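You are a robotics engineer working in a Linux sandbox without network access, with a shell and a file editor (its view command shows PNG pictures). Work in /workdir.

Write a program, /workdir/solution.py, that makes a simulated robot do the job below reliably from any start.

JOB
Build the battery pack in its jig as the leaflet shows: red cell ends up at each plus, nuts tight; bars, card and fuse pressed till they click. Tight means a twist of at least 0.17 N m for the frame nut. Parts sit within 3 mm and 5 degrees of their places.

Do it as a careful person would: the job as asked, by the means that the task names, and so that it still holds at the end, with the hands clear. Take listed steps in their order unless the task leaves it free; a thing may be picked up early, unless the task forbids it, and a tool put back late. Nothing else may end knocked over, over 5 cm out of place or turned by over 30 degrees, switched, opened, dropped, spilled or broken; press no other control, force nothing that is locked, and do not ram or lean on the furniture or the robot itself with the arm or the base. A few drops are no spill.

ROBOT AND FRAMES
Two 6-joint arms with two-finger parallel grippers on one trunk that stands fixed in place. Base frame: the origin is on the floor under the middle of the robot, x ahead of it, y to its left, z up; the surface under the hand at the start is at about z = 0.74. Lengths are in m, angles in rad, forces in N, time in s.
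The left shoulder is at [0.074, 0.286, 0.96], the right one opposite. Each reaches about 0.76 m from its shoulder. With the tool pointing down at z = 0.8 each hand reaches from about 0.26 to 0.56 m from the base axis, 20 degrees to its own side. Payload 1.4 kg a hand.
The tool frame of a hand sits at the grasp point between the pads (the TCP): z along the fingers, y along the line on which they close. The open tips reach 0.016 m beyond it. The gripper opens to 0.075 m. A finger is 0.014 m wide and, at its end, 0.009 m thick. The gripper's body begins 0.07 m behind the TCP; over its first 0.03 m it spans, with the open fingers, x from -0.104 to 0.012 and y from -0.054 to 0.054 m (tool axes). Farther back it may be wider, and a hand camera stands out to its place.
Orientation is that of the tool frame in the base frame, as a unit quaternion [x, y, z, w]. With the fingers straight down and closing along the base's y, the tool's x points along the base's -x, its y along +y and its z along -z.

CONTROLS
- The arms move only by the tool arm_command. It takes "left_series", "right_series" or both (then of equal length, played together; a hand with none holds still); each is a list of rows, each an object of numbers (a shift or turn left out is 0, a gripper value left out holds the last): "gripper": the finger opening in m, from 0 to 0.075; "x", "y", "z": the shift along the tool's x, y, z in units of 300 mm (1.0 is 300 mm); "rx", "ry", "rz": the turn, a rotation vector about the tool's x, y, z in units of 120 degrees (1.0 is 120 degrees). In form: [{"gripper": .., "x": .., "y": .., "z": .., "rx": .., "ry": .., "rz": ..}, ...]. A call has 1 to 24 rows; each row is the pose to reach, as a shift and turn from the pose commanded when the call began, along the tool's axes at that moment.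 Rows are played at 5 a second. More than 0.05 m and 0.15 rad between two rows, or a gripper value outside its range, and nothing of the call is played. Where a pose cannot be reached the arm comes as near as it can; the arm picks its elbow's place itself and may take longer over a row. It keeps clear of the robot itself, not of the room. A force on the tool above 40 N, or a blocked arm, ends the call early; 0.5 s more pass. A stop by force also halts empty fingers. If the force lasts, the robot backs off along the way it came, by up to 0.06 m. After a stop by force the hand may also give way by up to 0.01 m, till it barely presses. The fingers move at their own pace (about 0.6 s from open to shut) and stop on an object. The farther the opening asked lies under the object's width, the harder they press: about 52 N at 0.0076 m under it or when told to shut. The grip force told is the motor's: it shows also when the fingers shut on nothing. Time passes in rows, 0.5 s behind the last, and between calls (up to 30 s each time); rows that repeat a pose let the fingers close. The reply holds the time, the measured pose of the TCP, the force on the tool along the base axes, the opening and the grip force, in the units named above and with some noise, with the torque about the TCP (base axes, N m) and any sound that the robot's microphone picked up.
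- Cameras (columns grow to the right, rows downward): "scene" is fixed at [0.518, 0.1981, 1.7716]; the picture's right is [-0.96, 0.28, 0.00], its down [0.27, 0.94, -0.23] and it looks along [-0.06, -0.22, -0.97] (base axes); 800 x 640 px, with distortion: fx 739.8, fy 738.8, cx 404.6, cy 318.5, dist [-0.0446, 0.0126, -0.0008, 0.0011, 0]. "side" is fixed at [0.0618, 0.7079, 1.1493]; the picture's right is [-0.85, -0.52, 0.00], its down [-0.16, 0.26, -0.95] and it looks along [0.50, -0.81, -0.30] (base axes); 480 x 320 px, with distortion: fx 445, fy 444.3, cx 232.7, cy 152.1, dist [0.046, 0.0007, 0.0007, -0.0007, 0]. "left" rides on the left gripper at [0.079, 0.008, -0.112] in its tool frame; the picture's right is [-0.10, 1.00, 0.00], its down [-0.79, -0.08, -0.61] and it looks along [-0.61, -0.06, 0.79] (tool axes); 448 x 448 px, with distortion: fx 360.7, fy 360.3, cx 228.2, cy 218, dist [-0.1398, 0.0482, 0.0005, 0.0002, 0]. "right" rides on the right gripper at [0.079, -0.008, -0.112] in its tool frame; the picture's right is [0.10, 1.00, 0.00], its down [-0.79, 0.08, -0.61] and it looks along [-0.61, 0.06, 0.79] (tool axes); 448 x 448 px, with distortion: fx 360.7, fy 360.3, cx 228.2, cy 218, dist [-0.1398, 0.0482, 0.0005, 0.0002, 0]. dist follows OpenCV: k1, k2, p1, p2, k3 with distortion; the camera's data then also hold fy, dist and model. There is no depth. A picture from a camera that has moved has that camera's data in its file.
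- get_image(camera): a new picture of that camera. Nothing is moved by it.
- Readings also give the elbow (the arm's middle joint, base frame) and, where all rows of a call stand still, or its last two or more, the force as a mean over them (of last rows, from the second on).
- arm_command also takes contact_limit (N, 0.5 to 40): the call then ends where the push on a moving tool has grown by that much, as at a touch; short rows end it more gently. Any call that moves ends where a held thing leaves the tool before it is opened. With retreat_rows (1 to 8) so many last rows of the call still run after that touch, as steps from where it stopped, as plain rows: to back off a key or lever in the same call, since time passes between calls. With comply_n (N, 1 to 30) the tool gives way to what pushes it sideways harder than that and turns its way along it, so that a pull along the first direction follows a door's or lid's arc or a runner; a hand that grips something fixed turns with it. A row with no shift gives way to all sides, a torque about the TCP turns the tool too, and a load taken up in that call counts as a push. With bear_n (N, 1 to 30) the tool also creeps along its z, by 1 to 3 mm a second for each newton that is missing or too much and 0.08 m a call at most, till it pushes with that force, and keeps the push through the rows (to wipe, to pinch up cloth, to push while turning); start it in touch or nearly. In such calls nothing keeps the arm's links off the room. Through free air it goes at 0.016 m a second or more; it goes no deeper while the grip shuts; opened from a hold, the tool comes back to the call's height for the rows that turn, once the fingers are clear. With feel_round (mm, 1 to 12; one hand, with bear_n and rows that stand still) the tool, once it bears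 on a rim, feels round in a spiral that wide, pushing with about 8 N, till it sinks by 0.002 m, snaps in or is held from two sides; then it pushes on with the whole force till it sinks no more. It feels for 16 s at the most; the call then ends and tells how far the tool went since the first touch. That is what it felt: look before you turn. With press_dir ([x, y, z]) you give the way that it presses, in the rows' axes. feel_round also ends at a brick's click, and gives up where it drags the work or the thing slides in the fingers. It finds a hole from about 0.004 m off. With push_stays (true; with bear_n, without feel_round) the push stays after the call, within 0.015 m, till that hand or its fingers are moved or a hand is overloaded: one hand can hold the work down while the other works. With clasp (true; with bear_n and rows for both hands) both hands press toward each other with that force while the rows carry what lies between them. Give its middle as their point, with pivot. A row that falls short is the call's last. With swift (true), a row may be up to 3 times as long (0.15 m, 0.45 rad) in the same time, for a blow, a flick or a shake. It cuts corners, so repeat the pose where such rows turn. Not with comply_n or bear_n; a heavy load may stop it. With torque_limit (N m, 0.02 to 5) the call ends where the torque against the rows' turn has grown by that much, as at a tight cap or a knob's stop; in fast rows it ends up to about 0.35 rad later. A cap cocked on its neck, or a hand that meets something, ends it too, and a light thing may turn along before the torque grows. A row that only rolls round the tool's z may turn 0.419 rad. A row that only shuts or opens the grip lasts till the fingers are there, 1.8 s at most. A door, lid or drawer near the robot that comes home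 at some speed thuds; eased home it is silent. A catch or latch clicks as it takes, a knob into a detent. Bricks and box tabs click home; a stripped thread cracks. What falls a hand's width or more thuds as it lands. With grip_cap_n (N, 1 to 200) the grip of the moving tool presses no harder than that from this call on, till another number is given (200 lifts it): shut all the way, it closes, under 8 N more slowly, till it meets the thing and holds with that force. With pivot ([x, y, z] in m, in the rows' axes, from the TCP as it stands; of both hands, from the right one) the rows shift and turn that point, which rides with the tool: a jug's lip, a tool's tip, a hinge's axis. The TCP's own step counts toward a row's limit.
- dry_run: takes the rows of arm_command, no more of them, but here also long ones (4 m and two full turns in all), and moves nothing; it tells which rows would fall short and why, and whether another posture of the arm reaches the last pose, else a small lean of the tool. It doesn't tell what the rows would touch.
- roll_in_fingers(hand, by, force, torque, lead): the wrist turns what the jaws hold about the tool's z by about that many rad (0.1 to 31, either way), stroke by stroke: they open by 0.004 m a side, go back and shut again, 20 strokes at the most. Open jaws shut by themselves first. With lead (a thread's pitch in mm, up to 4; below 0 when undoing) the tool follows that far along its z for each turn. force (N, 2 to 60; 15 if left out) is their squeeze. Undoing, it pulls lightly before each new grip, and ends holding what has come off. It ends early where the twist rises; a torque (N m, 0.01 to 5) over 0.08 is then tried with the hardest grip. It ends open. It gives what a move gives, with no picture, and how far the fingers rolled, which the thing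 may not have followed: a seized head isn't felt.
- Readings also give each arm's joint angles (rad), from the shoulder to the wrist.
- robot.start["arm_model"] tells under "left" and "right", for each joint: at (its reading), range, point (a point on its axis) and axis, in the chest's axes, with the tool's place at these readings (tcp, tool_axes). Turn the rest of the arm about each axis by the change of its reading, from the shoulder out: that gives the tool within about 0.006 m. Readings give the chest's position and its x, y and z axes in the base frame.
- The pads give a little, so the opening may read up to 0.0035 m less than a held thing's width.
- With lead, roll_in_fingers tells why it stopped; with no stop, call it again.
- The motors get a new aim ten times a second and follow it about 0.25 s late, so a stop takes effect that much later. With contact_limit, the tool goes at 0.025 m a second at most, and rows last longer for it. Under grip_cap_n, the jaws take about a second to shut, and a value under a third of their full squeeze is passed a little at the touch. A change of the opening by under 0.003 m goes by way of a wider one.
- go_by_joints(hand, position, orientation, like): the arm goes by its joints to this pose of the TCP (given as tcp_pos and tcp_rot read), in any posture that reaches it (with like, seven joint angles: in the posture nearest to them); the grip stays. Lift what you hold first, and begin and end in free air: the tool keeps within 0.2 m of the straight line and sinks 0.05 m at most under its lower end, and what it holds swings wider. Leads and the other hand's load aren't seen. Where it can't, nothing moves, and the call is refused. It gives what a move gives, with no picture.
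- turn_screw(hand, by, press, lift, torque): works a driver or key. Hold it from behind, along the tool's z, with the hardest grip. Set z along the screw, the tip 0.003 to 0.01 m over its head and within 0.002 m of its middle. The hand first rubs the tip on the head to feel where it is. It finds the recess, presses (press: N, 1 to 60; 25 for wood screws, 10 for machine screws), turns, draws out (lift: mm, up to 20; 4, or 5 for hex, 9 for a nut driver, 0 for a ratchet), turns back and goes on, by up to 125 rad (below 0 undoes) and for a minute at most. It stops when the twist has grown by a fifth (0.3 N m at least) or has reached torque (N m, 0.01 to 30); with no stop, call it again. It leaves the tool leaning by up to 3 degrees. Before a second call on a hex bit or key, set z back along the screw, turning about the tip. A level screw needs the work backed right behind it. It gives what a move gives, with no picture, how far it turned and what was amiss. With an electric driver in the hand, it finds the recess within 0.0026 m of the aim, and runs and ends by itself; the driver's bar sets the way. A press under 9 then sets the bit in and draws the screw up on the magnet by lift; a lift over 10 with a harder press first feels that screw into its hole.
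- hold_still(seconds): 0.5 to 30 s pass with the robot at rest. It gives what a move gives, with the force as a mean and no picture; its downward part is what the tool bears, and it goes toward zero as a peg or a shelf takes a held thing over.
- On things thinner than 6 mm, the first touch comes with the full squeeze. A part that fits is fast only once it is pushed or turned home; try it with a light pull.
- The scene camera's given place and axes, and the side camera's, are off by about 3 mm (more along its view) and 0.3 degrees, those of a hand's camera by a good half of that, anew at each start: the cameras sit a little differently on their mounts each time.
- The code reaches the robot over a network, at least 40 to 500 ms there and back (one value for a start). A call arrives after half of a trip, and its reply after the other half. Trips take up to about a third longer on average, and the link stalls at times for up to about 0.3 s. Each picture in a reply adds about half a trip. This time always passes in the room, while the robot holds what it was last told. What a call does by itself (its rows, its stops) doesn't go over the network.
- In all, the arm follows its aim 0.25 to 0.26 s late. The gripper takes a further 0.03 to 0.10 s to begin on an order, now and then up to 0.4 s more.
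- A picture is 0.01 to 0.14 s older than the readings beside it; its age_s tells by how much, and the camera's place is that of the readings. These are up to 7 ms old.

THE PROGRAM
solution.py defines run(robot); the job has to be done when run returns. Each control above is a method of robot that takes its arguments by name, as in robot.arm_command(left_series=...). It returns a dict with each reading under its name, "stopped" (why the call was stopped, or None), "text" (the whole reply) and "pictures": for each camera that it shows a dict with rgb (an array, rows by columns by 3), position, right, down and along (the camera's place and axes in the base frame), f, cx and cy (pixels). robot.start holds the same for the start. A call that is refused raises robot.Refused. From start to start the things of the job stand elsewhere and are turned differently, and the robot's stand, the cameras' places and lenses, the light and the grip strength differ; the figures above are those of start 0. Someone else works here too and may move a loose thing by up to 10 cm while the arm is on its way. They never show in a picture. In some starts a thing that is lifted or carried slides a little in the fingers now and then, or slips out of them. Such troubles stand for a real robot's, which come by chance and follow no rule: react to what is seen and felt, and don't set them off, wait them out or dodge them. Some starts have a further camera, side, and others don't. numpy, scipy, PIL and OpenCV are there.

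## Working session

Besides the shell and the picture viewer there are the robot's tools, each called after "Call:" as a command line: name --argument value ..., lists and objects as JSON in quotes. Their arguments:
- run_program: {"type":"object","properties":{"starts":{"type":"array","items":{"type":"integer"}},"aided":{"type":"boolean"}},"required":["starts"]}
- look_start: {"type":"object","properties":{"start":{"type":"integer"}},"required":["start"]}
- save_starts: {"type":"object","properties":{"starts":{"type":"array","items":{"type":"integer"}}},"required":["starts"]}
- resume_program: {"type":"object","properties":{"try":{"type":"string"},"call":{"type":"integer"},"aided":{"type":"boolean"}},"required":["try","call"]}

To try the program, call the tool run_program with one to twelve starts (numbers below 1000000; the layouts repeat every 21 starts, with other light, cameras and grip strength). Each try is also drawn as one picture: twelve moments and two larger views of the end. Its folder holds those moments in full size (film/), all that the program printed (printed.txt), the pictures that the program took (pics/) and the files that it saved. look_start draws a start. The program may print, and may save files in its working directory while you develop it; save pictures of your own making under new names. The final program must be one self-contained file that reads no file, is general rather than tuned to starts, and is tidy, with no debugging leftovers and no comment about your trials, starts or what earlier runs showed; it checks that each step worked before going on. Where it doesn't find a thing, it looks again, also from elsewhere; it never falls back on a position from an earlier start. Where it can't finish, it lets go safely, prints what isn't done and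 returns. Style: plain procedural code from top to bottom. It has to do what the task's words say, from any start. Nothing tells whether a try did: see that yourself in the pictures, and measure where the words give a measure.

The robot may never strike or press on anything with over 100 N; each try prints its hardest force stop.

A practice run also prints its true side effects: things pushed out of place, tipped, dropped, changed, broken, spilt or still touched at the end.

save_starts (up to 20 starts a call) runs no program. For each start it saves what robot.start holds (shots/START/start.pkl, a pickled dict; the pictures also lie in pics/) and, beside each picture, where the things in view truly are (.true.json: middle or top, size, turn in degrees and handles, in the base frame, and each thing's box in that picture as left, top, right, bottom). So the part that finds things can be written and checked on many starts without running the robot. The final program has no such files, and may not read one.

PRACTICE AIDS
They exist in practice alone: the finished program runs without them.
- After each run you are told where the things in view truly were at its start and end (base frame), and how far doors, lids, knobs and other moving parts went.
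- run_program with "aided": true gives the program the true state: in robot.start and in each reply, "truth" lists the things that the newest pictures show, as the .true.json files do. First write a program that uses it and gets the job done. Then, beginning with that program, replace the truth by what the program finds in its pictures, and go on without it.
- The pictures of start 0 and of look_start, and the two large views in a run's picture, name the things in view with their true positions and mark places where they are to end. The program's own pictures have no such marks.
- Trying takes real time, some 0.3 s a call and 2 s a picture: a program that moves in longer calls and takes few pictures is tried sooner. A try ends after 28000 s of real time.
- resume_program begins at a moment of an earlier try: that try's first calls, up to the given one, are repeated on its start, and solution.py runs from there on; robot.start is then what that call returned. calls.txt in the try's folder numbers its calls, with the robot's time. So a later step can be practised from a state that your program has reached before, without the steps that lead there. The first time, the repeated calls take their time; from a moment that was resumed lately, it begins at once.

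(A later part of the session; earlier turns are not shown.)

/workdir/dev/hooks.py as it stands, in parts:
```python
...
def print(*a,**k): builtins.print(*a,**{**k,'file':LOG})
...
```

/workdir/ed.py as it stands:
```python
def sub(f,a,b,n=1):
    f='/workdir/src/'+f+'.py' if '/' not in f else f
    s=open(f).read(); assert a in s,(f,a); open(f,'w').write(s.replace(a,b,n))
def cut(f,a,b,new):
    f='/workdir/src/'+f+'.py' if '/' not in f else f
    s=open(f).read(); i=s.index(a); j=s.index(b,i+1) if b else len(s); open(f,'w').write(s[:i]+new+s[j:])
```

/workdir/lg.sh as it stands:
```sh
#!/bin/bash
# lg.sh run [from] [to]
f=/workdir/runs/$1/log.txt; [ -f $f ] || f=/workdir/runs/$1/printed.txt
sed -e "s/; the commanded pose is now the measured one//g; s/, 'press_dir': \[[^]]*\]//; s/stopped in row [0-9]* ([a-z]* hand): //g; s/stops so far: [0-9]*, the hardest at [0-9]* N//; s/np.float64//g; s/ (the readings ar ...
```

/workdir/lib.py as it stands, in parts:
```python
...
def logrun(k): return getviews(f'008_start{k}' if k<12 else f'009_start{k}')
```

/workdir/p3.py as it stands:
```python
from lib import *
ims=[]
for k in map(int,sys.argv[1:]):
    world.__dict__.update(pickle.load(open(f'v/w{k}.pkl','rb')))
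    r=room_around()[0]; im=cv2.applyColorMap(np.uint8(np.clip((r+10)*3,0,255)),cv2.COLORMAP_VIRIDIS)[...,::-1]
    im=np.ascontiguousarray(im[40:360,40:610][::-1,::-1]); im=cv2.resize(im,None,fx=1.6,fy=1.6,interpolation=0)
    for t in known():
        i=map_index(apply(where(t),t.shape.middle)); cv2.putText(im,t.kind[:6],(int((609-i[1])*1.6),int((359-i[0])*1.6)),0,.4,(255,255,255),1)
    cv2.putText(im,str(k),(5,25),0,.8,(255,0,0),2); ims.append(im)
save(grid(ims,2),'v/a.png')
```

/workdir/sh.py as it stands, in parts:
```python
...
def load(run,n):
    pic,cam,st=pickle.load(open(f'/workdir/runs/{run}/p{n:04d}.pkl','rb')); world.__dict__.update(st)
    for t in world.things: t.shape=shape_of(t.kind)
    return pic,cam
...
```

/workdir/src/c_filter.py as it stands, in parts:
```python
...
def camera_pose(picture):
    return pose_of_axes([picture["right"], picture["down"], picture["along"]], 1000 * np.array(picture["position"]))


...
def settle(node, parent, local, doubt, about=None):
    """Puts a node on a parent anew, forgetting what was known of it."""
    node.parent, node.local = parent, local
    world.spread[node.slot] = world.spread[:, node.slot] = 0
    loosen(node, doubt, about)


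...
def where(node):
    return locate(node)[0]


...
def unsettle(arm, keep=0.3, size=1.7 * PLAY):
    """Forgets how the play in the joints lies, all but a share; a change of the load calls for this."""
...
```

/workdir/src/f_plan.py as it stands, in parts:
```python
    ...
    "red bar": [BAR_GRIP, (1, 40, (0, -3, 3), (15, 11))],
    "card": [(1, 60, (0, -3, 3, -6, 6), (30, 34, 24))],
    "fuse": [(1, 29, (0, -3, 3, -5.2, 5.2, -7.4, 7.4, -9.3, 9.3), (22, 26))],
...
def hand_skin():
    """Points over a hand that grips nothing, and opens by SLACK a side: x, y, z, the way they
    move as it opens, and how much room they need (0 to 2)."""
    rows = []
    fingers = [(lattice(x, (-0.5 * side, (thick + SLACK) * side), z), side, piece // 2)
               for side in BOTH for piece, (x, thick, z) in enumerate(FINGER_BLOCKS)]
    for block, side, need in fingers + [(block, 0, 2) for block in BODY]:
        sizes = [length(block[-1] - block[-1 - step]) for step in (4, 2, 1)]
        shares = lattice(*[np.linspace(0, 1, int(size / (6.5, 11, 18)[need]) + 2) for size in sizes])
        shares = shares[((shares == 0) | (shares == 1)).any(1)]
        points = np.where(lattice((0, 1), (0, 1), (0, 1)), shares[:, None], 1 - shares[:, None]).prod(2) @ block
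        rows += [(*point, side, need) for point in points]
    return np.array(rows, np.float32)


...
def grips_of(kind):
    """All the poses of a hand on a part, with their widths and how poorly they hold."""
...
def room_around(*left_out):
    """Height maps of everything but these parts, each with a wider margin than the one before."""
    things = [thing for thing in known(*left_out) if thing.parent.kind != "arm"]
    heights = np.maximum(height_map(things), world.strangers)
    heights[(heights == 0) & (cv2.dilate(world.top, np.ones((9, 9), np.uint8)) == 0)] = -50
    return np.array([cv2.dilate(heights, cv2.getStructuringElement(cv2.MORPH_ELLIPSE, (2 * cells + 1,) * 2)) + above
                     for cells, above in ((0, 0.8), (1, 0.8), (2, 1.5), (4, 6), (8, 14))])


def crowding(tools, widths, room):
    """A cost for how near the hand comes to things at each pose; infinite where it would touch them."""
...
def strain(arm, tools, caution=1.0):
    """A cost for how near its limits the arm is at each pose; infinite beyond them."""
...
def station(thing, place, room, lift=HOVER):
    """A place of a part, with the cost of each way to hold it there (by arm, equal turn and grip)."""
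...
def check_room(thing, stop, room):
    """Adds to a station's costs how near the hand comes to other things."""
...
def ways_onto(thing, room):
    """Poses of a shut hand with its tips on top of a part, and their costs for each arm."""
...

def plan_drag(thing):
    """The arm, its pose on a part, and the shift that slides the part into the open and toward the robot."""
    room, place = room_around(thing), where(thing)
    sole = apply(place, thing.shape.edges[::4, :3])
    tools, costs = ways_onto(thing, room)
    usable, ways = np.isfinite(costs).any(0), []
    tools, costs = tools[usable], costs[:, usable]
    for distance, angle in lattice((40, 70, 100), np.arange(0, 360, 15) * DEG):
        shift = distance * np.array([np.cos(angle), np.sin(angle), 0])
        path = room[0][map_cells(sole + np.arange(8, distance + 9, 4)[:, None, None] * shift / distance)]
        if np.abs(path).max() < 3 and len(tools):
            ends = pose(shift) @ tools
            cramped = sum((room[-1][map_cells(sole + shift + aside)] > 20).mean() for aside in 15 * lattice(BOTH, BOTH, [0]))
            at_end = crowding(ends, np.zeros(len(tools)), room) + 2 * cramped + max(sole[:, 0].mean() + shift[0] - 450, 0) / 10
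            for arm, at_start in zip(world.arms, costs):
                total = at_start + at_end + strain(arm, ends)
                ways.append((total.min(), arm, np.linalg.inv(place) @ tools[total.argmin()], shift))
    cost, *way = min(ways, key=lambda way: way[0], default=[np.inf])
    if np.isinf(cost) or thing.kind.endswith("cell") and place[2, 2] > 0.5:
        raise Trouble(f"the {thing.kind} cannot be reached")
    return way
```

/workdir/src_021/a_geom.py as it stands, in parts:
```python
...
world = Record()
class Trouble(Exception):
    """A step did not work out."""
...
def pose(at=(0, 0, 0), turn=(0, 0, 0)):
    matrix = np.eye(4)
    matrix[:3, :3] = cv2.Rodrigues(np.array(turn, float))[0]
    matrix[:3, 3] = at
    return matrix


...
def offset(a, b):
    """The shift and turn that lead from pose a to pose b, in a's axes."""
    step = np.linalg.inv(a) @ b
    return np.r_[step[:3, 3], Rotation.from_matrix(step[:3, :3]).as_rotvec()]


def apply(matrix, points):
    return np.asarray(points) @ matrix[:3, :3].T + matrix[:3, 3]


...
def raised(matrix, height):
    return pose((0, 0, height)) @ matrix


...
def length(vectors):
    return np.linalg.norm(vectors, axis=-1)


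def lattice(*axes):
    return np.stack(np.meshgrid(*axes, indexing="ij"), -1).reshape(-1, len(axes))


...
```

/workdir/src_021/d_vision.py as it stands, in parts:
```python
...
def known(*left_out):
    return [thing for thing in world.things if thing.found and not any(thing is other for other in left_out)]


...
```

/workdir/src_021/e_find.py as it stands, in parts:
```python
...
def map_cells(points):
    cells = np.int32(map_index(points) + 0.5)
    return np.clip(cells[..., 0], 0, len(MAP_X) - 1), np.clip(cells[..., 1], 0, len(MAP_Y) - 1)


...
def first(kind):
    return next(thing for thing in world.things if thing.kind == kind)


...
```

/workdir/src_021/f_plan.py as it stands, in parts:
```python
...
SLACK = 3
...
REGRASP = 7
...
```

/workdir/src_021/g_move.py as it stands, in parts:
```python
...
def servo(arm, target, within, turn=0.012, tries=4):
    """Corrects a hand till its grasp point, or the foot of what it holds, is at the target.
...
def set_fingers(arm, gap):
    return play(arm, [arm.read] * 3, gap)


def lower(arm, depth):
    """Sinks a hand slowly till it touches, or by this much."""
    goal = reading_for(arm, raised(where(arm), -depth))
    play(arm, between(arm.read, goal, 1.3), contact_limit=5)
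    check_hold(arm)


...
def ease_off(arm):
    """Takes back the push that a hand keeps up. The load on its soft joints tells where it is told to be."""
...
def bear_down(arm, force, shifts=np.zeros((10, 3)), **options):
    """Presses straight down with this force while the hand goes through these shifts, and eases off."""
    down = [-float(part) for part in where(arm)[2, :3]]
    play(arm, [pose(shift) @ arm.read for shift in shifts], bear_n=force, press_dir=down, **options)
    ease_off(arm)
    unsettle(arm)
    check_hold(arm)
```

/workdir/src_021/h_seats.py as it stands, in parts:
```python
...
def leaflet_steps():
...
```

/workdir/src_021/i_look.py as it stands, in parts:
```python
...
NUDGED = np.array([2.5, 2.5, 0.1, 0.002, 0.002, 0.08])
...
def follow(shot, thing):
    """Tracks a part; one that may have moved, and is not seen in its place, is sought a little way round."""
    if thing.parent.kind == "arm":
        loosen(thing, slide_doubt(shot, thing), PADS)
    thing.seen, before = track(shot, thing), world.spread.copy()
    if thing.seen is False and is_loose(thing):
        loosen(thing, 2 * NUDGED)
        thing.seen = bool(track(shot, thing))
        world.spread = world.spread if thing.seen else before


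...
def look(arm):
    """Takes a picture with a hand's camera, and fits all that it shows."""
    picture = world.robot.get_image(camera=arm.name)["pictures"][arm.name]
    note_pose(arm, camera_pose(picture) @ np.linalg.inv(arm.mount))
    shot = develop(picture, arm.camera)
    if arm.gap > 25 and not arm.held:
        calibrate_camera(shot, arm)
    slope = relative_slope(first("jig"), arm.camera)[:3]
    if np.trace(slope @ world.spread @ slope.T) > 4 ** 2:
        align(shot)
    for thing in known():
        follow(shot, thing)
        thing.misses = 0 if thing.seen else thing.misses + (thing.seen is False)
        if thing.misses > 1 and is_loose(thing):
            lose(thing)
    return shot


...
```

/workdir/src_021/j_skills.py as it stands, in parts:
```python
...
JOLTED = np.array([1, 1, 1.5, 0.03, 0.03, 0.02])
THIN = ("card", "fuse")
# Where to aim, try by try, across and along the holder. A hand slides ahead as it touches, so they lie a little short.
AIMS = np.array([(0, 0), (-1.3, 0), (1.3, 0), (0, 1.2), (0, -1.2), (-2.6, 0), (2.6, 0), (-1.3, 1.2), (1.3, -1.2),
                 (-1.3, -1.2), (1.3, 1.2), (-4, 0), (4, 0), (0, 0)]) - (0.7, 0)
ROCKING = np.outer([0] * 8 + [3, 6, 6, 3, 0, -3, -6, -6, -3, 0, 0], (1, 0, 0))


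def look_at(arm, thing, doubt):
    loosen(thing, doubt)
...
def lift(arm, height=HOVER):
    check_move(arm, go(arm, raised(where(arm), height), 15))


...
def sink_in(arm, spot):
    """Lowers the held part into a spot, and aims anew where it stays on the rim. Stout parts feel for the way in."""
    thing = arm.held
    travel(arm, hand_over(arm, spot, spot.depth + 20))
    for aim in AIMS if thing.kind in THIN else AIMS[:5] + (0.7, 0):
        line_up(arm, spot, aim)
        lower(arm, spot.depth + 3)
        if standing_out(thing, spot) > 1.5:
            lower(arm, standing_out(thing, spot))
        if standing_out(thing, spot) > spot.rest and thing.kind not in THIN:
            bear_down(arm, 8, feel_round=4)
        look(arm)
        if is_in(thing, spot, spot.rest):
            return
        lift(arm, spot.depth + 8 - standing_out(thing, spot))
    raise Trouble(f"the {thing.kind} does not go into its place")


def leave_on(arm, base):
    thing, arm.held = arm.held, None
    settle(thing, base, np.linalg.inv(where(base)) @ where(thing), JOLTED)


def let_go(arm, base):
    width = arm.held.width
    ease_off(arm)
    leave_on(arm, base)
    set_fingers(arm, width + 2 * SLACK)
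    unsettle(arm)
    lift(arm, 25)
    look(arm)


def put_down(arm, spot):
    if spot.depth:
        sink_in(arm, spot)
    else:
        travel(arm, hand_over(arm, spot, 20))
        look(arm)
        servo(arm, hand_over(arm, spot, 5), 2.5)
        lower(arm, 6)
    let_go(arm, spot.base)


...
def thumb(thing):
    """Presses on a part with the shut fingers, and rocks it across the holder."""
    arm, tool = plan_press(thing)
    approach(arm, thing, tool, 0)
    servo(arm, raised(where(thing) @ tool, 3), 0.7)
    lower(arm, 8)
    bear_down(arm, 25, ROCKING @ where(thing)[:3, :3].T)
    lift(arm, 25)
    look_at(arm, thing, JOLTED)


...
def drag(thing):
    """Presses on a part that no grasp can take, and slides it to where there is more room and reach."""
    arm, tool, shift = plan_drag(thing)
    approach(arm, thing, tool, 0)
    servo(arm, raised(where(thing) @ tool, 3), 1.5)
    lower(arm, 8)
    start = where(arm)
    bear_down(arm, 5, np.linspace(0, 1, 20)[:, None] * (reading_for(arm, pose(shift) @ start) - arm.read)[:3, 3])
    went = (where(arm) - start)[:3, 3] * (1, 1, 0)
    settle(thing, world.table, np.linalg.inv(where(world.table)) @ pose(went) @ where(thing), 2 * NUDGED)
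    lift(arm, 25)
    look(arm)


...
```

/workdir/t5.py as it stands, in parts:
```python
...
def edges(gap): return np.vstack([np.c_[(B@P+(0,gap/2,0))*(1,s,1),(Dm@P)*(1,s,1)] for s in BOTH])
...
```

```bash
cd /workdir; grep -c DRAG runs/*/log.txt | grep -v ":0"; for r in 016_start21 018_start21 019_start21 020_start49; do echo == $r; W=200 ./lg.sh $r | grep -A22 "^DRAG" | grep -v "dry" | head -50; done
```

```text
runs/018_start28/log.txt:1
runs/019_start21/log.txt:1
runs/019_start23/log.txt:1
runs/020_start45/log.txt:5
runs/020_start49/log.txt:2
== 016_start21
DRAG frame left [635.4 80.7 738.1] shift [-100.0 0 0] z [ 0.54 -0.54 -0.64] x [-0.45  0.45 -0.77]
  41 t101 l n13 d[213.8 193.4 5.9] got[214.4 195.0 14.1] F[-0.8 0.3 1.2] gap0.0  
  42 look l hand [2.5 1.6 1.2 -0.2 0.4 -0.4] frame 0.89/0.88[0.5 0.1 0 -0.1 0 -0.2] minus cell 0.77/0.86[-0.3 0 -0.3 -0.1 0.4 0]
  43 t103 l n4 d[-0.8 -3.8 -26.0] got[-0.8 -3.3 -25.6] F[-3.1 0.3 1.8] gap0.0  
  44 look l hand [0 0.9 1.0 -0.1 0 0] 
  45 t105 l n3 d[-1.2 -0.1 -16.6] got[-2.6 -0.2 -14.6] F[1.9 -0.4 0.7] gap0.0  
  46 t106 l n2 d[1.5 0.3 -2.0] got[1.7 -0.2 -2.0] F[-2.4 0.6 2.0] gap0.0  
  47 t109 l n10 d[0.0 0 0] got[10.5 -4.7 -1.5] F[1.6 -0.6 4.4] gap0.0 {'bear_n': 5} 
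  48 t113 l n17 d[-99.6 -1.5 0.3] got[-87.7 -7.4 -2.1] F[2.7 -0.7 6.3] gap0.0 {'bear_n': 5} 
  49 t114 l n4 d[-0.1 0.4 39.7] got[-17.2 7.3 13.1] F[2.3 -1.3 -1.1] gap0.0  
  50 look l hand [0.4 0.7 0.5 0 -0.2 -0.1] frame 0.84/0.77[-3.9 9.7 0.2 0.2 -0.1 6.2] plus cell 0.78/0.79[-0.6 0.1 0 0 0.4 0]
DRAGGED [-91.6 3.9 0.4 0.1 0 6.0]
CHECKPOINT 51 real 165s
PICK card right at[547.4 -382.5 742.6] cost 2.1 legs 1 pitch 35/37 pad[0.0 0 30.0]
  53 t122 l n19 d[-338.7 445.8 199.2] got[-342.8 443.1 198.2] F[-0.3 0 -1.0] gap0.0  
  54 t125 r n12 d[342.7 137.2 -169.6] got[343.1 142.2 -170.3] F[-4.5 1.2 1.0] gap75.3  
  55 look r hand [0.6 -0.3 -0.7 -0.3 -0.2 0.2] card 0.62/0.82[0.3 0 0.3 0 0.1 -0.1]
  56 t127 r n3 d[0.7 -4.6 -18.9] got[0.3 -2.6 -18.0] F[-1.4 0.2 1.0] gap75.3  
  57 look r hand [-0.2 1.6 -0.1 -0.3 -0.1 0.1] 
  58 t129 r n4 d[0.1 -3.5 -21.1] got[1.7 -3.6 -22.6] F[-2.8 0.5 0.9] gap75.3  
  59 t130 r n2 d[-1.6 0.2 1.6] got[-3.0 0.1 -0.1] F[2.7 -1.0 -0.6] gap75.3  
  60 t132 r n2 d[1.4 0.2 1.8] got[2.1 -0.2 1.6] F[0.3 0.5 -2.3] gap75.3  
  61 t133 r n3 d[0.0 0 0] got[0.0 0.1 0.5] F[2.9 -1.1 0.3] gap58.6  
  62 t135 r n4 d[0.2 0.2 40.1] got[0.0 -1.2 41.3] F[1.8 -0.1 -0.7] gap58.6  
  63 t140 r n18 d[-150.8 247.4 3.1] got[-150.4 248.1 3.7] F[1.2 0.2 1.9] gap58.6  
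  64 look r hand [0.2 -1.0 -0.9 -0.1 0 0.2] holder 0.82/0.80[-1.2 -0.8 0.1 0 0.5 0.1] frame 0.85/0.92[0 -0.5 -0.1 0 -0.1 0] card 0.77/0.84[-1.6 -0.2 -0.4 -0.5 3.9 -0.7]
  65 t142 r n3 d[-1.3 0 -17.4] got[-1.4 0.5 -18.4] F[0.9 -0.6 0.5] gap58.6  
  66 look r hand [-0.3 -0.5 0.2 0 -0.1 0.2] card 0.65/0.76[-0.1 0 -0.3 0.1 0.8 -0.3] red bar 0.70/0.93[-0.4 0.3 -0.2 0 0 -0.2]
  67 t144 r n2 d[-0.4 0 -0.9] got[0.6 0.5 -1.2] F[1.1 -0.4 1.3] gap58.6  
  68 t145 r n2 d[-1.0 -0.6 0.4] got[0.3 -0.5 0] F[1.8 1.3 0.6] gap58.6  
  69 t146 r n2 d[-1.4 -0.2 0.3] got[-1.5 -0.4 0.4] F[0.2 1.5 -1.0] gap58.6  
      from [-0.1 -0.4 14.8]
  70 t149 r n10 d[0 0 0] got[5.3 0.5 -2.3] F[-0.4 0 6.0] gap58.6 {'bear_n': 6} 
      to   [5.9 0.4 12.8]
== 018_start21
== 019_start21
DRAG fuse right [421.6 -357.9 741.6] shift [-67.6 18.1 0] z [ 0.17 -0.3  -0.94] x [-0.47  0.81 -0.34]
  300 t458 r n10 d[220.8 137.9 -184.3] got[219.0 141.2 -181.3] F[-1.0 0.7 1.0] gap0.0  
  301 look r hand [1.5 -1.4 -1.2 0 0.3 -0.1] 
  302 t460 r n4 d[4.2 -4.4 -23.6] got[4.6 -5.4 -24.3] F[-1.3 -0.1 0.8] gap0.0  
  303 look r hand [1.4 -0.4 -0.8 -0.1 0.2 -0.2] 
  304 t462 r n3 d[0.2 -0.1 -16.4] got[1.0 0 -15.6] F[0.2 -0.4 1.7] gap0.0  
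  305 t465 r n10 d[0 0 0] got[-0.4 0.1 -1.4] F[-0.6 0.5 6.3] gap0.0 {'bear_n': 5} 
  306 t468 r n12 d[-67.5 19.0 0.2] got[-48.6 13.0 -0.8] F[2.9 -0.7 5.0] gap0.0 {'bear_n': 5} 
  307 t469 r n4 d[0.1 -0.1 40.1] got[-16.1 4.5 34.9] F[-0.2 0.1 -1.1] gap0.0  
  308 look r hand [0.9 -2.6 -0.9 0.2 0.3 0] fuse 0.89/0.75[0 1.1 0.5 1.5 -0.1 0]
PICK fuse right at[374.2 -346.2 741.7] cost 15.0 legs 2 pitch 8/8 pad[-5.5 0 22.0]
  310 t474 r n4 d[19.1 -4.4 0.1] got[20.8 -4.8 1.7] F[-2.2 0.3 0.4] gap43.3  
  311 look r hand [1.0 -0.4 -0.2 -0.1 0.3 0] 
  312 t476 r n4 d[-2.1 -0.2 -21.2] got[-1.9 0.2 -20.1] F[0.1 0.5 0.8] gap43.3  
  313 look r hand [1.0 -0.7 -0.5 -0.1 0.3 0] 
  314 t478 r n4 d[0.7 -1.0 -21.2] got[2.4 -0.4 -22.3] F[0.3 -1.3 3.0] gap43.6  
  315 t479 r n2 d[-1.9 -0.4 1.3] got[-0.2 -0.6 0.3] F[2.5 -0.8 2.0] gap43.6  
  316 t480 r n2 d[-1.7 0.3 1.0] got[-2.8 -0.1 0.9] F[2.2 0.5 -1.0] gap43.4  
  317 t481 r n2 d[1.1 0.4 0.2] got[-0.1 1.0 -0.1] F[0.2 -0.8 -0.7] gap43.4  
  318 t483 r n3 d[0.0 0 0] got[0.7 -0.6 0.6] F[0.4 0.3 0.6] gap27.6  
  319 t484 r n4 d[0.1 0 39.9] got[-1.4 0.5 39.3] F[0.1 0.8 -0.6] gap27.6  
  320 t486 r n4 d[-18.5 41.4 -19.8] got[-18.7 39.7 -19.0] F[1.8 -0.1 -1.3] gap27.6  
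  321 look r hand [-0.3 -0.9 0.3 0 -0.1 0.1] fuse 0.86/0.86[0.6 0.4 -0.8 0.5 -1.4 0.2]
== 020_start49
DRAG fuse right [411.8 -132.0 744.2] shift [0 -100.0 0] z [ 0.17 -0.   -0.98] x [-0.98  0.   -0.17]
  178 t302 r n23 d[89.2 -59.9 -29.6] got[91.2 -57.6 -25.7] F[0.8 0.4 0.8] gap0.1  
  179 look r hand [0.7 -0.2 -0.4 0.1 0.2 0.1] 
  180 t304 r n4 d[-1.5 -1.3 -23.9] got[-1.4 -1.5 -24.2] F[0.4 -0.1 0.8] gap0.1  
  181 look r hand [0.5 0 -0.1 0 0.1 0.1] 
  182 t305 r n3 d[0.3 0.3 -16.7] got[-0.4 0.3 -17.4] F[-0.1 0.9 1.0] gap0.1  
  183 t307 r n7 d[0 0 -8.1] got[-0.1 0.5 -0.2] F[0.0 -0.7 2.8] gap0.1 {'contact_limit': 5} the force on the tool changed by as much as was asked; the commanded pose now lies on the row's line, as far 
  184 t312 r n20 d[-0.4 -98.8 0] got[3.6 -88.4 -1.5] F[0.4 2.2 5.9] gap0.1 {'bear_n': 5} 
  185 t313 r n3 d[8.0 6.3 3.8] got[3.1 -3.0 0.6] F[0.3 1.2 0.2] gap0.1  
  186 t314 r n3 d[0.1 0 25.0] got[1.0 -0.2 23.4] F[-0.6 0.7 -0.8] gap0.1  
  187 look r hand [0.9 0.3 0.2 0.1 0.1 0.1] fuse!! 07/0.34
PICK fuse right at[419.6 -224.6 744.4] cost 16.8 legs 2 pitch 15/15 pad[-5.5 0 22.0]
  190 t320 r n4 d[-0.8 -0.8 9.7] got[-1.0 -2.2 11.7] F[-1.8 -0.7 2.0] gap42.9  
LOSE fuse [419.6 -224.6 744.4]
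  191 look r hand [-0.1 -1.9 -0.7 0.2 0 0.3] 
TROUBLE the fuse is not where it was
CLEAR HANDS
  192 t322 r n4 d[0.0 0 40.1] got[-0.1 0.7 37.8] F[0.7 0.8 -0.9] gap42.9  
  194 t326 r n12 d[-234.8 -291.1 145.5] got[-234.3 -292.1 144.2] F[1.3 -2.1 0.4] gap42.9  
   search fuse 1.25 True [((1.38), '[414.9 -160.2 744.4]', (0.0)), ((1.05), '[455.9 -147.6 744.4]', (0.0))]
DRAG fuse right [414.6 -162.2 744.4] shift [0 -70.0 0] z [ 0. -0. -1.] x [-0.34  0.94 -0.  ]
  197 t333 r n15 d[231.5 352.9 -178.6] got[227.9 354.8 -176.4] F[0.1 0.1 1.9] gap0.2  
  198 look r hand [-1.4 -0.6 -0.2 0 0 0.1] fuse 0.96/0.87[0 -0.8 -0.4 -0.7 0 0]
  199 t335 r n4 d[3.3 -1.0 -22.5] got[3.8 0.4 -22.7] F[-1.4 -0.2 1.2] gap0.2  
  200 look r hand [-0.1 -0.3 0.6 0.1 0.3 0.3] 
  201 t337 r n3 d[0.0 -1.3 -16.2] got[-0.2 -0.4 -16.6] F[-2.8 -0.7 0.7] gap0.2  
  202 t338 r n7 d[0 0 -8.0] got[0.5 0.3 -0.1] F[2.8 0.9 1.0] gap0.2 {'contact_limit': 5} the force on the tool changed by as much as was asked; the commanded pose now lies on the row's line, as far al
  203 t343 r n20 d[-0.1 -69.2 0.3] got[1.1 -59.0 -0.5] F[1.1 2.3 5.0] gap0.2 {'bear_n': 5} 
  204 t344 r n2 d[4.8 7.3 4.6] got[0.7 0.5 0.5] F[-1.6 -0.2 2.2] gap0.2  
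  205 t346 r n3 d[0.1 0.1 25.1] got[3.1 -2.6 20.8] F[0.0 0 -1.3] gap0.2  
  206 look r hand [-0.7 -0.7 0.7 -0.1 0.1 -0.1] fuse 0.96/0.93[0.0 0.6 0.7 0.2 0 0]
PICK fuse right at[416.7 -221.7 744.4] cost 16.9 legs 2 pitch 15/15 pad[-5.5 0 22.0]
  209 t354 r n15 d[-4.9 4.9 11.1] got[-6.2 5.5 14.7] F[-0.4 -0.5 1.3] gap43.5  
  210 look r hand [0.3 -1.4 -0.4 0.2 0 0.3] fuse 0.96/0.82[0 0.2 0.7 -0.3 0 0]
  211 t356 r n4 d[1.8 1.5 -24.5] got[2.1 0.1 -25.5] F[-0.8 -0.9 0.6] gap43.5  
  212 look r hand [0.1 0.1 -0.4 0.1 0 0.1] 
  213 t358 r n3 d[-0.1 1.0 -19.5] got[0.6 1.2 -18.6] F[-2.2 -1.1 3.6] gap43.5  
  214 t359 r n2 d[-0.7 -0.4 -0.8] got[0.4 -0.8 -0.1] F[-2.2 -0.4 4.0] gap43.5  
  215 t360 r n2 d[-1.1 0.4 -0.7] got[-0.2 0 -0.3] F[1.6 0.5 8.3] gap43.3  
  216 t361 r n2 d[-0.9 0.4 -0.4] got[-0.1 0.4 -0.1] F[0.5 -0.7 8.3] gap43.8  
  217 t363 r n3 d[0.0 0 0] got[0.4 0.7 -0.2] F[1.2 0.3 6.5] gap27.6  
  218 t364 r n4 d[0.1 0 40.1] got[-3.0 -0.7 34.8] F[0.5 0.5 -1.3] gap27.6  
```

```bash
cd /workdir; cat v/o1.txt v/o2.txt | cut -c1-250
```

```text
0 69s yellow 0.53/0.91 card 0.78/0.41 minus  0.62/0.91 minus  0.61/0.94 minus  0.61/0.94
      table 735.9 astray []
2 62s card MISSING minus  0.61/0.94
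     FOUND card 0.65/0.73 on card rack table 736.8 astray []
4 64s card 0.72/0.52 plus c 0.74/0.76 fuse 0.83/0.43 nut 0.86/0.47
      table 738.4 astray []
6 56s yellow 0.43/0.86 card 0.80/0.40 plus c 0.63/0.82 plus c 0.64/0.86 minus  0.60/0.91 minus  0.58/0.92 minus  0.60/0.90 minus  0.55/0.91
      table 741.0 astray []
8 51s card 0.88/0.30 plus c 0.65/0.80 plus c 0.70/0.83
      table 739.1 astray []
10 57s card 0.79/0.47 minus  0.64/0.93
      table 738.0 astray []
12 52s card 0.77/0.49
      table 739.8 astray []
14 51s card 0.70/0.68 minus  0.71/0.79 fuse 0.89/0.38
      table 736.7 astray []
16 61s card 0.77/0.45
      table 742.3 astray []
18 62s card 0.81/0.52
      table 733.1 astray []
1 66s card 0.66/0.42 plus c 0.51/0.78
      table 737.6 astray []
3 63s card 0.89/0.31 plus c 0.66/0.81 minus  0.62/0.93
     fuse!0.09/0.91 table 743.0 astray ['minus cell']
5 54s card MISSING plus c 0.71/0.79 plus c 0.68/0.80
     FOUND card 0.59/0.72 on card rack table 738.8 astray []
7 56s card 0.81/0.50
     yellow bar!0.31/0.45 table 737.1 astray []
9 58s card 0.74/0.46
      table 734.2 astray []
11 60s card 0.76/0.49
      table 736.1 astray []
13 52s card MISSING
     fuse!0.23/0.52 table 737.3 astray ['card']
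15 69s card 0.73/0.54 minus  0.73/0.77
      table 740.9 astray []
17 57s card 0.75/0.48 minus  0.65/0.91
      table 741.0 astray []
19 58s card 0.80/0.52
      table 742.1 astray []
```

```bash
cd /workdir; cat > u.py <<'E'
from ed import *
cut('f_plan','def plan_drag(',None,'''def plan_drag(thing):
    """The arm, its pose on a part, and the first of one or two shifts that slide the part to where it can be gripped."""
    room, place = room_around(thing), where(thing)
    sole = apply(place, thing.shape.edges[::4, :3])

    def is_free(start, end):
        path = np.linspace(start, end, int(length(end - start) / 4) + 1)[2:]
        return len(path) > 2 and np.abs(room[0][map_cells(sole + path[:, None])]).max() < 3

    shifts = lattice(np.arange(-140, 81, 20), np.arange(-140, 141, 20), [0])
    shifts = shifts[np.abs(room[1][map_cells(sole + shifts[:, None])]).max(1) < 3]
    grips = np.array([check_room(thing, station(thing, pose(shift) @ place, room), room).costs.min() for shift in shifts])
    grips += np.maximum(sole[:, 0].mean() + shifts[:, 0] - 480, 0) / 15
    best = np.argsort(grips)[:min(np.isfinite(grips).sum(), 25)]
    tools, costs = ways_onto(thing, room)
    usable, ways = np.isfinite(costs).any(0), []
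    tools, costs = tools[usable], costs[:, usable]
    for shift, grip in zip(shifts, grips):
        if length(shift) < 130 and is_free(0 * shift, shift) and len(tools):
            onward = min([grip] + [grips[k] + REGRASP for k in best if is_free(shift, shifts[k])]) + length(shift) / 60
            ways += [(onward, shift)] * int(np.isfinite(onward))
    for _, shift in sorted(ways, key=lambda way: way[0]):
        near = np.max([crowding(pose(share * shift) @ tools, np.zeros(len(tools)), room) for share in np.linspace(0.1, 1, 7)], 0)
        total = costs + near + [strain(arm, pose(shift) @ tools) for arm in world.arms]
        arm, way = np.unravel_index(total.argmin(), total.shape)
        if np.isfinite(total[arm, way]) and np.ptp(sole[:, 2]) < 30:
            return world.arms[arm], np.linalg.inv(place) @ tools[way], shift * (1 + 8 / length(shift))
    raise Trouble(f"the {thing.kind} cannot be reached")
''')
sub('f_plan','(0, -3, 3, -6, 6), (30, 34, 24))','(0, -3, 3, -6, 6, -8, 8), (30, 34, 24))')
sub('i_look','''        thing.misses = 0 if thing.seen else thing.misses + (thing.seen is False)
''','''        ray = where(arm.camera)[:3, 3] - where(thing)[:3, 3]
        thing.misses = 0 if thing.seen else thing.misses + (thing.seen is False and ray[2] > 0.45 * length(ray))
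''')
cut('j_skills','# Where to aim','ROCKING','''# Where to aim, try by try, across and along the holder.
AIMS = np.array([(0, 0), (-1.3, 0), (1.3, 0), (0, 1.2), (0, -1.2), (-2.6, 0), (2.6, 0), (-1.3, 1.2), (1.3, -1.2),
                 (-1.3, -1.2), (1.3, 1.2), (-4, 0), (4, 0), (0, 0)])
# The parts that are lowered again and again till they go in; the others feel for their way.
# A slanted hand slides ahead as it touches, so the thin ones are aimed a little short.
PECKS = {"holder": 1.5 * AIMS[:, ::-1], "card": AIMS - (0.7, 0), "fuse": AIMS - (0.7, 0)}
''')
sub('j_skills','THIN = ("card", "fuse")\n','')
sub('j_skills','for aim in AIMS if thing.kind in THIN else AIMS[:5] + (0.7, 0):','for aim in PECKS.get(thing.kind, AIMS[:5]):')
sub('j_skills','thing.kind not in THIN:','thing.kind not in PECKS:')
sub('j_skills',' Stout parts feel for the way in.','')
cut('j_skills','def let_go(','def put_down','''def let_go(arm, spot):
    thing = arm.held
    ease_off(arm)
    leave_on(arm, spot.base)
    if spot.base is world.table:
        settle(thing, spot.base, spot.local, NUDGED)
    set_fingers(arm, thing.width + 2 * SLACK)
    unsettle(arm)
    lift(arm, 25)
    look(arm)


''')
sub('j_skills','let_go(arm, spot.base)','let_go(arm, spot)',5)
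sub('j_skills','''    servo(arm, raised(where(thing) @ tool, 3), 0.7)
    lower(arm, 8)
    bear_down(arm, 25, ROCKING @ where(thing)[:3, :3].T)
''','''    servo(arm, raised(where(thing) @ tool, 3), 0.7)
    clicks = world.clicks
    lower(arm, 8)
    if world.clicks == clicks:
        bear_down(arm, 25, ROCKING @ where(thing)[:3, :3].T)
''')
sub('j_skills','''    bear_down(arm, 5, np.linspace(0, 1, 20)[:, None] * (reading''','''    bear_down(arm, 6, np.linspace(0, 1, 24)[:, None] * (reading''')
sub('j_skills','''2 * NUDGED)
    lift(arm, 25)
    look(arm)
''','''2 * NUDGED)
    lift(arm, 25)
    look(arm)
''')
E
python u.py; (OMP_NUM_THREADS=1 python p1.py 0 2 4 6 8 10 12 14 16 18 > v/o1.txt 2>&1 &  OMP_NUM_THREADS=1 python p1.py 1 3 5 7 9 11 13 15 17 19 > v/o2.txt 2>&1; wait); sort -n v/o1.txt v/o2.txt
```

```text
0 [420. -64.] 17s DRAG frame [639. 116.] left [-128.    0.] p30 y-20 | card R 5 p48/50 | fuse RR 16 p0/0
1 [366.  25.] 17s red bar LL 13 p30/30 | card R 5 p44/45 | fuse RR 21 p35/35
2 [384.  65.] 8s frame L 7 p30/30 | card R 5 p44/45 | fuse R 11 p50/-40
3 [374. -49.] 9s frame L 4 p35/35 | card R 6 p48/50 | fuse RL 24 p45/45
4 [367. -15.] 10s frame R 8 p45/45 | nut LR 8 p10/10 | card R 5 p44/45 | fuse RL 21 p35/35
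5 [384. -83.] 7s frame LR 12 p25/25 | yellow bar R 8 p55/55 | card R 5 p44/45 | fuse R 10 p-20/70
6 [ 365. -108.] 12s DRAG frame [607. -29.] left [-107.   64.] p40 y-30 | nut LR 8 p10/10 | blue bar RR 11 p25/25 | card R 6 p44/45 | fuse RR 24 p-5/-5
7 [358. -38.] 10s frame L 6 p45/45 | nut RR 10 p35/35 | blue bar R 6 p40/40 | yellow bar R 5 p45/45 | card R 6 p43/45 | DRAG fuse [ 408. -136.] right [   0. -108.] p0 y-0 | fuse RR 20 p20/20
8 [ 320. -134.] 10s card R 10 p42/45 | fuse RL 22 p10/10
9 [375.  52.] 8s frame L 4 p30/30 | card R 5 p49/50 | fuse RR 19 p20/20
10 [367. -26.] 8s card R 6 p48/50 | fuse RR 18 p0/0
11 [366. -45.] 10s frame L 10 p45/45 | nut LR 8 p10/10 | card R 5 p48/50 | fuse RR 19 p15/15
12 [ 433. -129.] 8s frame L 9 p50/50 | red bar RR 11 p30/30 | card R 5 p43/45 | fuse RR 17 p0/0
13 [ 374. -117.] 7s frame R 5 p40/40 | nut R 4 p0/0 | blue bar R 10 p55/55 | card MISSING | fuse RR 21 p15/15
14 [ 321. -120.] 10s frame RL 12 p30/30 | nut LR 8 p10/10 | card R 10 p43/45 | fuse RL 25 p20/20
15 [421.  24.] 10s DRAG frame [612. 181.] left [-128.    0.] p30 y-40 | nut LR 9 p30/30 | blue bar R 6 p40/40 | card R 5 p43/45 | fuse RR 16 p0/0
16 [372.  74.] 7s red bar L 7 p25/25 | card R 6 p48/50 | fuse LR 19 p10/10
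17 [364.  35.] 11s frame L 6 p40/40 | the yellow bar cannot be reached | card R 5 p43/45 | fuse RR 19 p0/0
18 [415. -47.] 8s frame L 5 p45/45 | nut LR 10 p35/35 | card R 5 p43/45 | fuse RR 18 p35/35
19 [373. -79.] 7s card R 5 p44/45 | fuse RR 18 p0/0
```

```bash
cd /workdir; cat > d8.py <<'E'
from lib import *
for k in range(20):
    world.__dict__.update(pickle.load(open(f'v/w{k}.pkl','rb'))); V,s=logrun(k)
    print(k,offset(camera_pose(s['pictures']['scene']),world.scene.local)*[1,1,1,57,57,57],offset(camera_pose(s['pictures']['scene']),camera_pose(V[0]))[:3],where(first('jig'))[:3,3],[(a.base.local[:3,3]-a.foot).round() for a in world.arms])
E
OMP_NUM_THREADS=1 python d8.py;  python p3.py 17 3
```

```text
0 [-0.48  5.06 -5.73 -0.57  0.14 -0.04] [ 0. -0. -0.] [419.73 -63.57 735.91] [array([ 8., 18., -2.]), array([-9., 15., -3.])]
1 [-0.36 -1.33 -3.83 -0.05 -0.02 -0.25] [0. 0. 0.] [366.33  25.31 737.55] [array([5., 3., 4.]), array([-18.,   3.,  -1.])]
2 [ 5.33  1.   -4.66 -0.3   0.19  0.14] [0. 0. 0.] [383.97  64.98 736.86] [array([10., -2., -3.]), array([26., -3., -3.])]
3 [10.29 -8.46  2.84  0.68  0.41 -0.13] [-0. -0.  0.] [373.63 -49.13 743.  ] [array([15., 22.,  3.]), array([ 7., 32., -3.])]
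4 [-2.9   3.49 -4.51 -0.41 -0.34  0.02] [0. 0. 0.] [366.57 -14.98 738.44] [array([-17.,   8.,  -4.]), array([22., 21., -7.])]
5 [-4.74  0.86 -0.39 -0.05 -0.29  0.17] [-0.  0.  0.] [384.31 -82.85 738.79] [array([27., -5., -4.]), array([24., -4., -1.])]
6 [-10.45  -5.16   1.98   0.51  -0.42   0.09] [0. 0. 0.] [ 364.71 -108.33  740.96] [array([ -1., -27.,  -3.]), array([ -5., -25.,  -2.])]
7 [ 0.74  4.93 -4.86 -0.17 -0.43  0.06] [0. 0. 0.] [357.99 -37.66 737.09] [array([-23., -13.,  -9.]), array([-19.,  -9.,  -6.])]
8 [ 0.88 -0.94 -0.5  -0.07  0.02 -0.15] [0. 0. 0.] [ 320.2  -134.21  739.1 ] [array([ 1., -6.,  1.]), array([ 1., -3., -1.])]
9 [ 3.24  4.96 -9.47 -0.53  0.15  0.16] [-0.  0.  0.] [375.05  52.26 734.2 ] [array([  7., -14., -11.]), array([  0., -19.,  -9.])]
10 [ 0.36 -1.33 -0.86 -0.08 -0.22 -0.19] [-0.  0.  0.] [367.33 -25.64 738.05] [array([ -1.,   1., -11.]), array([14.,  1., -2.])]
11 [ 5.89  1.77 -3.48 -0.46  0.59  0.  ] [0. 0. 0.] [366.08 -45.21 736.15] [array([ 13., -13.,   3.]), array([ 10., -14.,  -2.])]
12 [ 0.19 -5.68 -0.35  0.45 -0.1   0.21] [0. 0. 0.] [ 432.79 -128.51  739.81] [array([16.,  3., -2.]), array([8., 0., 2.])]
13 [-3.94 -4.44 -0.47  0.24 -0.39 -0.07] [ 0. -0.  0.] [ 374.29 -116.8   737.35] [array([19., 15., -3.]), array([-15.,  13.,  -2.])]
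14 [-2.23 -1.02 -3.61 -0.07 -0.47 -0.51] [-0. -0.  0.] [ 320.59 -120.09  736.73] [array([-7., 10., -6.]), array([-1.,  7., -3.])]
15 [-0.07  0.39 -0.62 -0.06 -0.23 -0.8 ] [0. 0. 0.] [420.83  23.66 740.87] [array([-4., -4.,  0.]), array([-3., -5.,  1.])]
16 [-0.53 -2.3  -0.04 -0.14  0.05  0.15] [ 0.  0. -0.] [372.15  73.53 742.34] [array([11.,  6., -5.]), array([-6.,  3.,  4.])]
17 [-4.31 -6.54  3.5   0.25 -0.24 -0.25] [0. 0. 0.] [363.89  34.9  741.02] [array([-10.,  10.,  -2.]), array([-4.,  6., -2.])]
18 [ 5.42  4.37 -7.6  -0.63  0.19 -0.09] [-0.  0.  0.] [414.51 -47.28 733.18] [array([  9., -15., -13.]), array([  2., -16., -12.])]
19 [ 1.91 -1.91  2.8   0.12  0.08 -0.4 ] [-0.  0.  0.] [372.8  -78.91 742.1 ] [array([13.,  1.,  1.]), array([ 6.,  1., -5.])]
```

View /workdir/v/a.png

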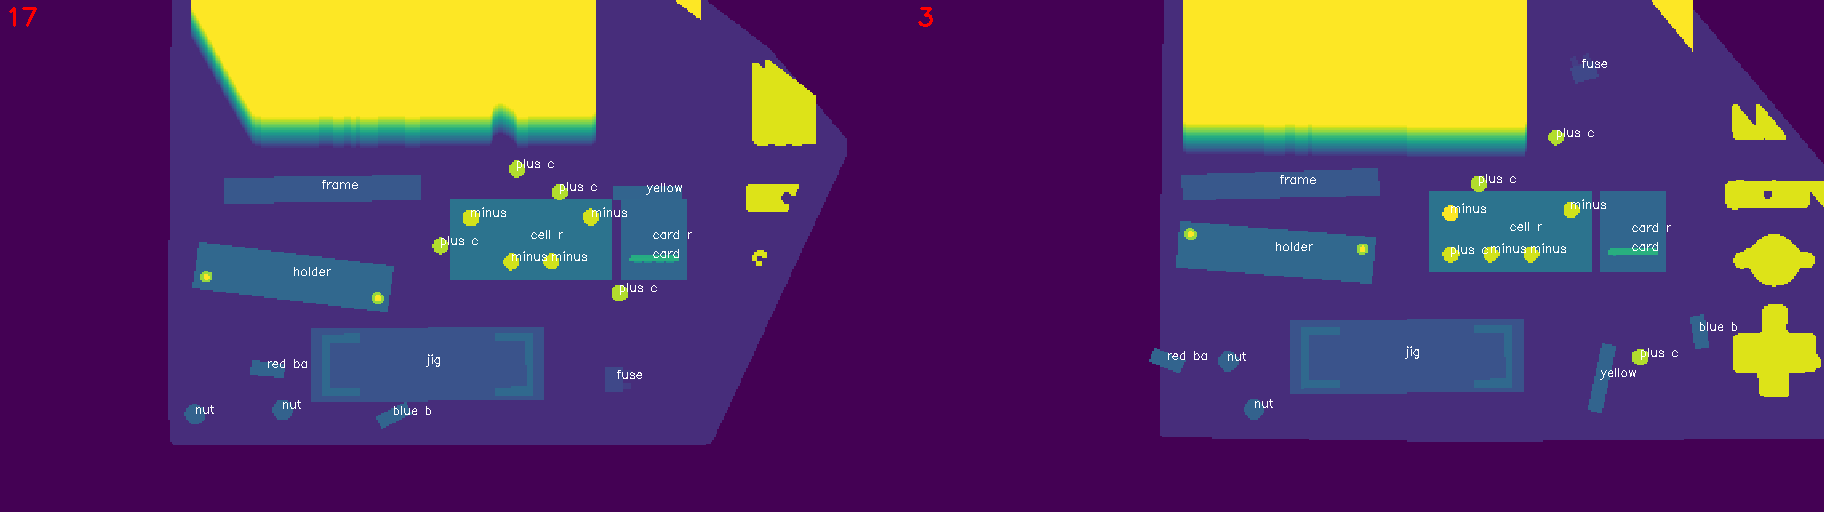

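```bash
cd /workdir; cat > u.py <<'E'
from ed import *
sub('f_plan','''    heights[(heights == 0) & (cv2.dilate(world.top, np.ones((9, 9), np.uint8)) == 0)] = -50
''','''    heights[:world.top.any(1).argmax() - 4] -= 50
''')
sub('f_plan','''    sole = apply(place, thing.shape.edges[::4, :3])

    def is_free(start, end):
        path = np.linspace(start, end, int(length(end - start) / 4) + 1)[2:]
        return len(path) > 2 and np.abs(room[0][map_cells(sole + path[:, None])]).max() < 3

    shifts = lattice(np.arange(-140, 81, 20), np.arange(-140, 141, 20), [0])
    shifts = shifts[np.abs(room[1][map_cells(sole + shifts[:, None])]).max(1) < 3]
''','''    points = thing.shape.edges[::4, :3]
    sole = apply(place, points - 3 * np.sign(points - thing.shape.middle))

    def is_free(start, end):
        path = np.linspace(start, end, int(length(end - start) / 4) + 1)[2:]
        return len(path) > 2 and room[0][map_cells(sole + path[:, None])].max() < 3

    shifts = lattice(np.arange(-140, 81, 20), np.arange(-140, 141, 20), [0])
    ends = map_cells(sole + shifts[:, None])
    shifts = shifts[((room[2][ends] < 3) & (cv2.erode(world.top, np.ones((21, 21), np.uint8))[ends] > 0)).all(1)]
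''')
E
python u.py; (OMP_NUM_THREADS=1 python p1.py 0 17 8 > v/o1.txt 2>&1 &  OMP_NUM_THREADS=1 python p1.py 7 6 15 14 > v/o2.txt 2>&1; wait); sort -n v/o1.txt v/o2.txt
```

```text
0 [420. -64.] 19s DRAG frame [639. 116.] left [-128.  -21.] p30 y-20 | card R 5 p48/50 | fuse RR 16 p0/0
6 [ 365. -108.] 13s DRAG frame [607. -29.] left [-107.   64.] p40 y-30 | nut LR 8 p10/10 | blue bar RR 11 p25/25 | card R 6 p44/45 | fuse RR 24 p-5/-5
7 [358. -38.] 21s frame L 6 p45/45 | nut RR 10 p35/35 | blue bar R 6 p40/40 | yellow bar R 5 p45/45 | card R 6 p43/45 | DRAG fuse [ 408. -136.] right [   0. -108.] p0 y-0 | fuse RR 20 p20/20
8 [ 320. -134.] 9s card R 10 p42/45 | fuse RL 27 p0/0
14 [ 321. -120.] 11s frame RL 12 p30/30 | nut LR 8 p10/10 | card R 10 p43/45 | fuse RL 30 p0/0
15 [421.  24.] 10s DRAG frame [612. 181.] left [-128.    0.] p30 y-40 | nut LR 9 p30/30 | blue bar R 6 p40/40 | card R 5 p43/45 | fuse RR 16 p0/0
17 [364.  35.] 11s frame L 6 p40/40 | the yellow bar cannot be reached | card R 5 p43/45 | fuse RR 19 p0/0
```

```bash
cd /workdir; cat > d9.py <<'E'
from lib import *
world.__dict__.update(pickle.load(open(f'v/w17.pkl','rb')))
done=[]
for s in leaflet_steps()[:13]:
    t=[t for t in known(*done) if t.kind==s.kind][0]; done.append(t); settle(t,first(s.base),s.local,np.zeros(6))
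thing=first('yellow bar'); thing.grips=grips_of(thing.kind)
src=open('src/f_plan.py').read(); src=src[src.index('def plan_drag'):].replace('    raise Trouble','    print(place[:3,3],len(shifts),[(s[:2].tolist(),round(float(g))) for s,g in zip(shifts,grips) if np.isfinite(g)],len(tools),[s[:2].tolist() for s in shifts if is_free(0*s,s)],ways)\n    raise Trouble')
exec(src); print(plan_drag(thing))
E
OMP_NUM_THREADS=1 python d9.py 2>&1 | head -20 | cut -c1-2500
```

```text
[ 578.26 -240.34  741.01] 68 [([-140, -60], 0), ([-140, -40], 0), ([-140, -20], 0), ([-140, 0], 0), ([-140, 20], 0), ([-140, 40], 0), ([-140, 60], 0), ([-140, 80], 0), ([-140, 100], 0), ([-140, 120], 1), ([-140, 140], 1), ([-120, -80], 0), ([-120, -60], 0), ([-120, -40], 0), ([-60, -100], 3), ([-40, -120], 5), ([-40, -100], 5)] 35 [[20, -100], [20, -80], [20, -60], [20, -40], [20, -20], [20, 0], [20, 20], [20, 40], [20, 60], [20, 80], [20, 100], [20, 120], [20, 140], [40, -140], [40, -120], [40, -100], [40, -80], [40, -60], [40, -40], [40, -20], [40, 0], [40, 20], [40, 40], [40, 60], [40, 80], [40, 100], [40, 120], [40, 140], [60, -80], [60, -60], [60, -40], [60, -20], [60, 0], [60, 20], [80, -80], [80, -60], [80, -40], [80, -20], [80, 0], [80, 20]] []
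Traceback (most recent call last):
  File "/workdir/d9.py", line 8, in <module>
    exec(src); print(plan_drag(thing))
                     ~~~~~~~~~^^^^^^^
  File "<string>", line 31, in plan_drag
lib.Trouble: the yellow bar cannot be reached
```

```bash
cd /workdir; sed -i "s/src=open('src\/f_plan.py').read(); src=src\[src.index('def plan_drag'):\].*/src=open('src\/f_plan.py').read(); src=src[src.index('def plan_drag'):].replace('    raise Trouble','    print(sole.min(0),sole.max(0),where(first(\"card rack\"))[:3,3],best,[room[0][map_cells(sole+(x,-100,0))].max() for x in range(-40,24,4)],[room[0][map_cells(sole+(0,-y,0))].max() for y in range(0,124,8)])\\\\n    raise Trouble')/" d9.py; OMP_NUM_THREADS=1 python d9.py 2>&1 | head -20 | cut -c1-2500 | sed 's/np.float32//g'
```

```text
[ 573.19 -279.61  747.03] [ 583.33 -201.07  754.41] [ 520.38 -247.5   741.01] [ 5  4  6  3  2  0  1  7 12 11 13  8  9 10 23 25 24] [(0.8), (0.8), (0.8), (70.8), (70.8), (70.8), (70.8), (70.8), (70.8), (70.8), (70.8), (70.8), (70.8), (70.8), (0.8), (0.8)] [(0.8), (0.8), (0.8), (0.8), (0.8), (0.8), (0.8), (0.8), (0.8), (0.8), (0.8), (70.8), (70.8), (70.8), (70.8), (70.8)]
Traceback (most recent call last):
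  File "/workdir/d9.py", line 8, in <module>
    exec(src); print(plan_drag(thing))
                     ~~~~~~~~~^^^^^^^
  File "<string>", line 31, in plan_drag
lib.Trouble: the yellow bar cannot be reached
```

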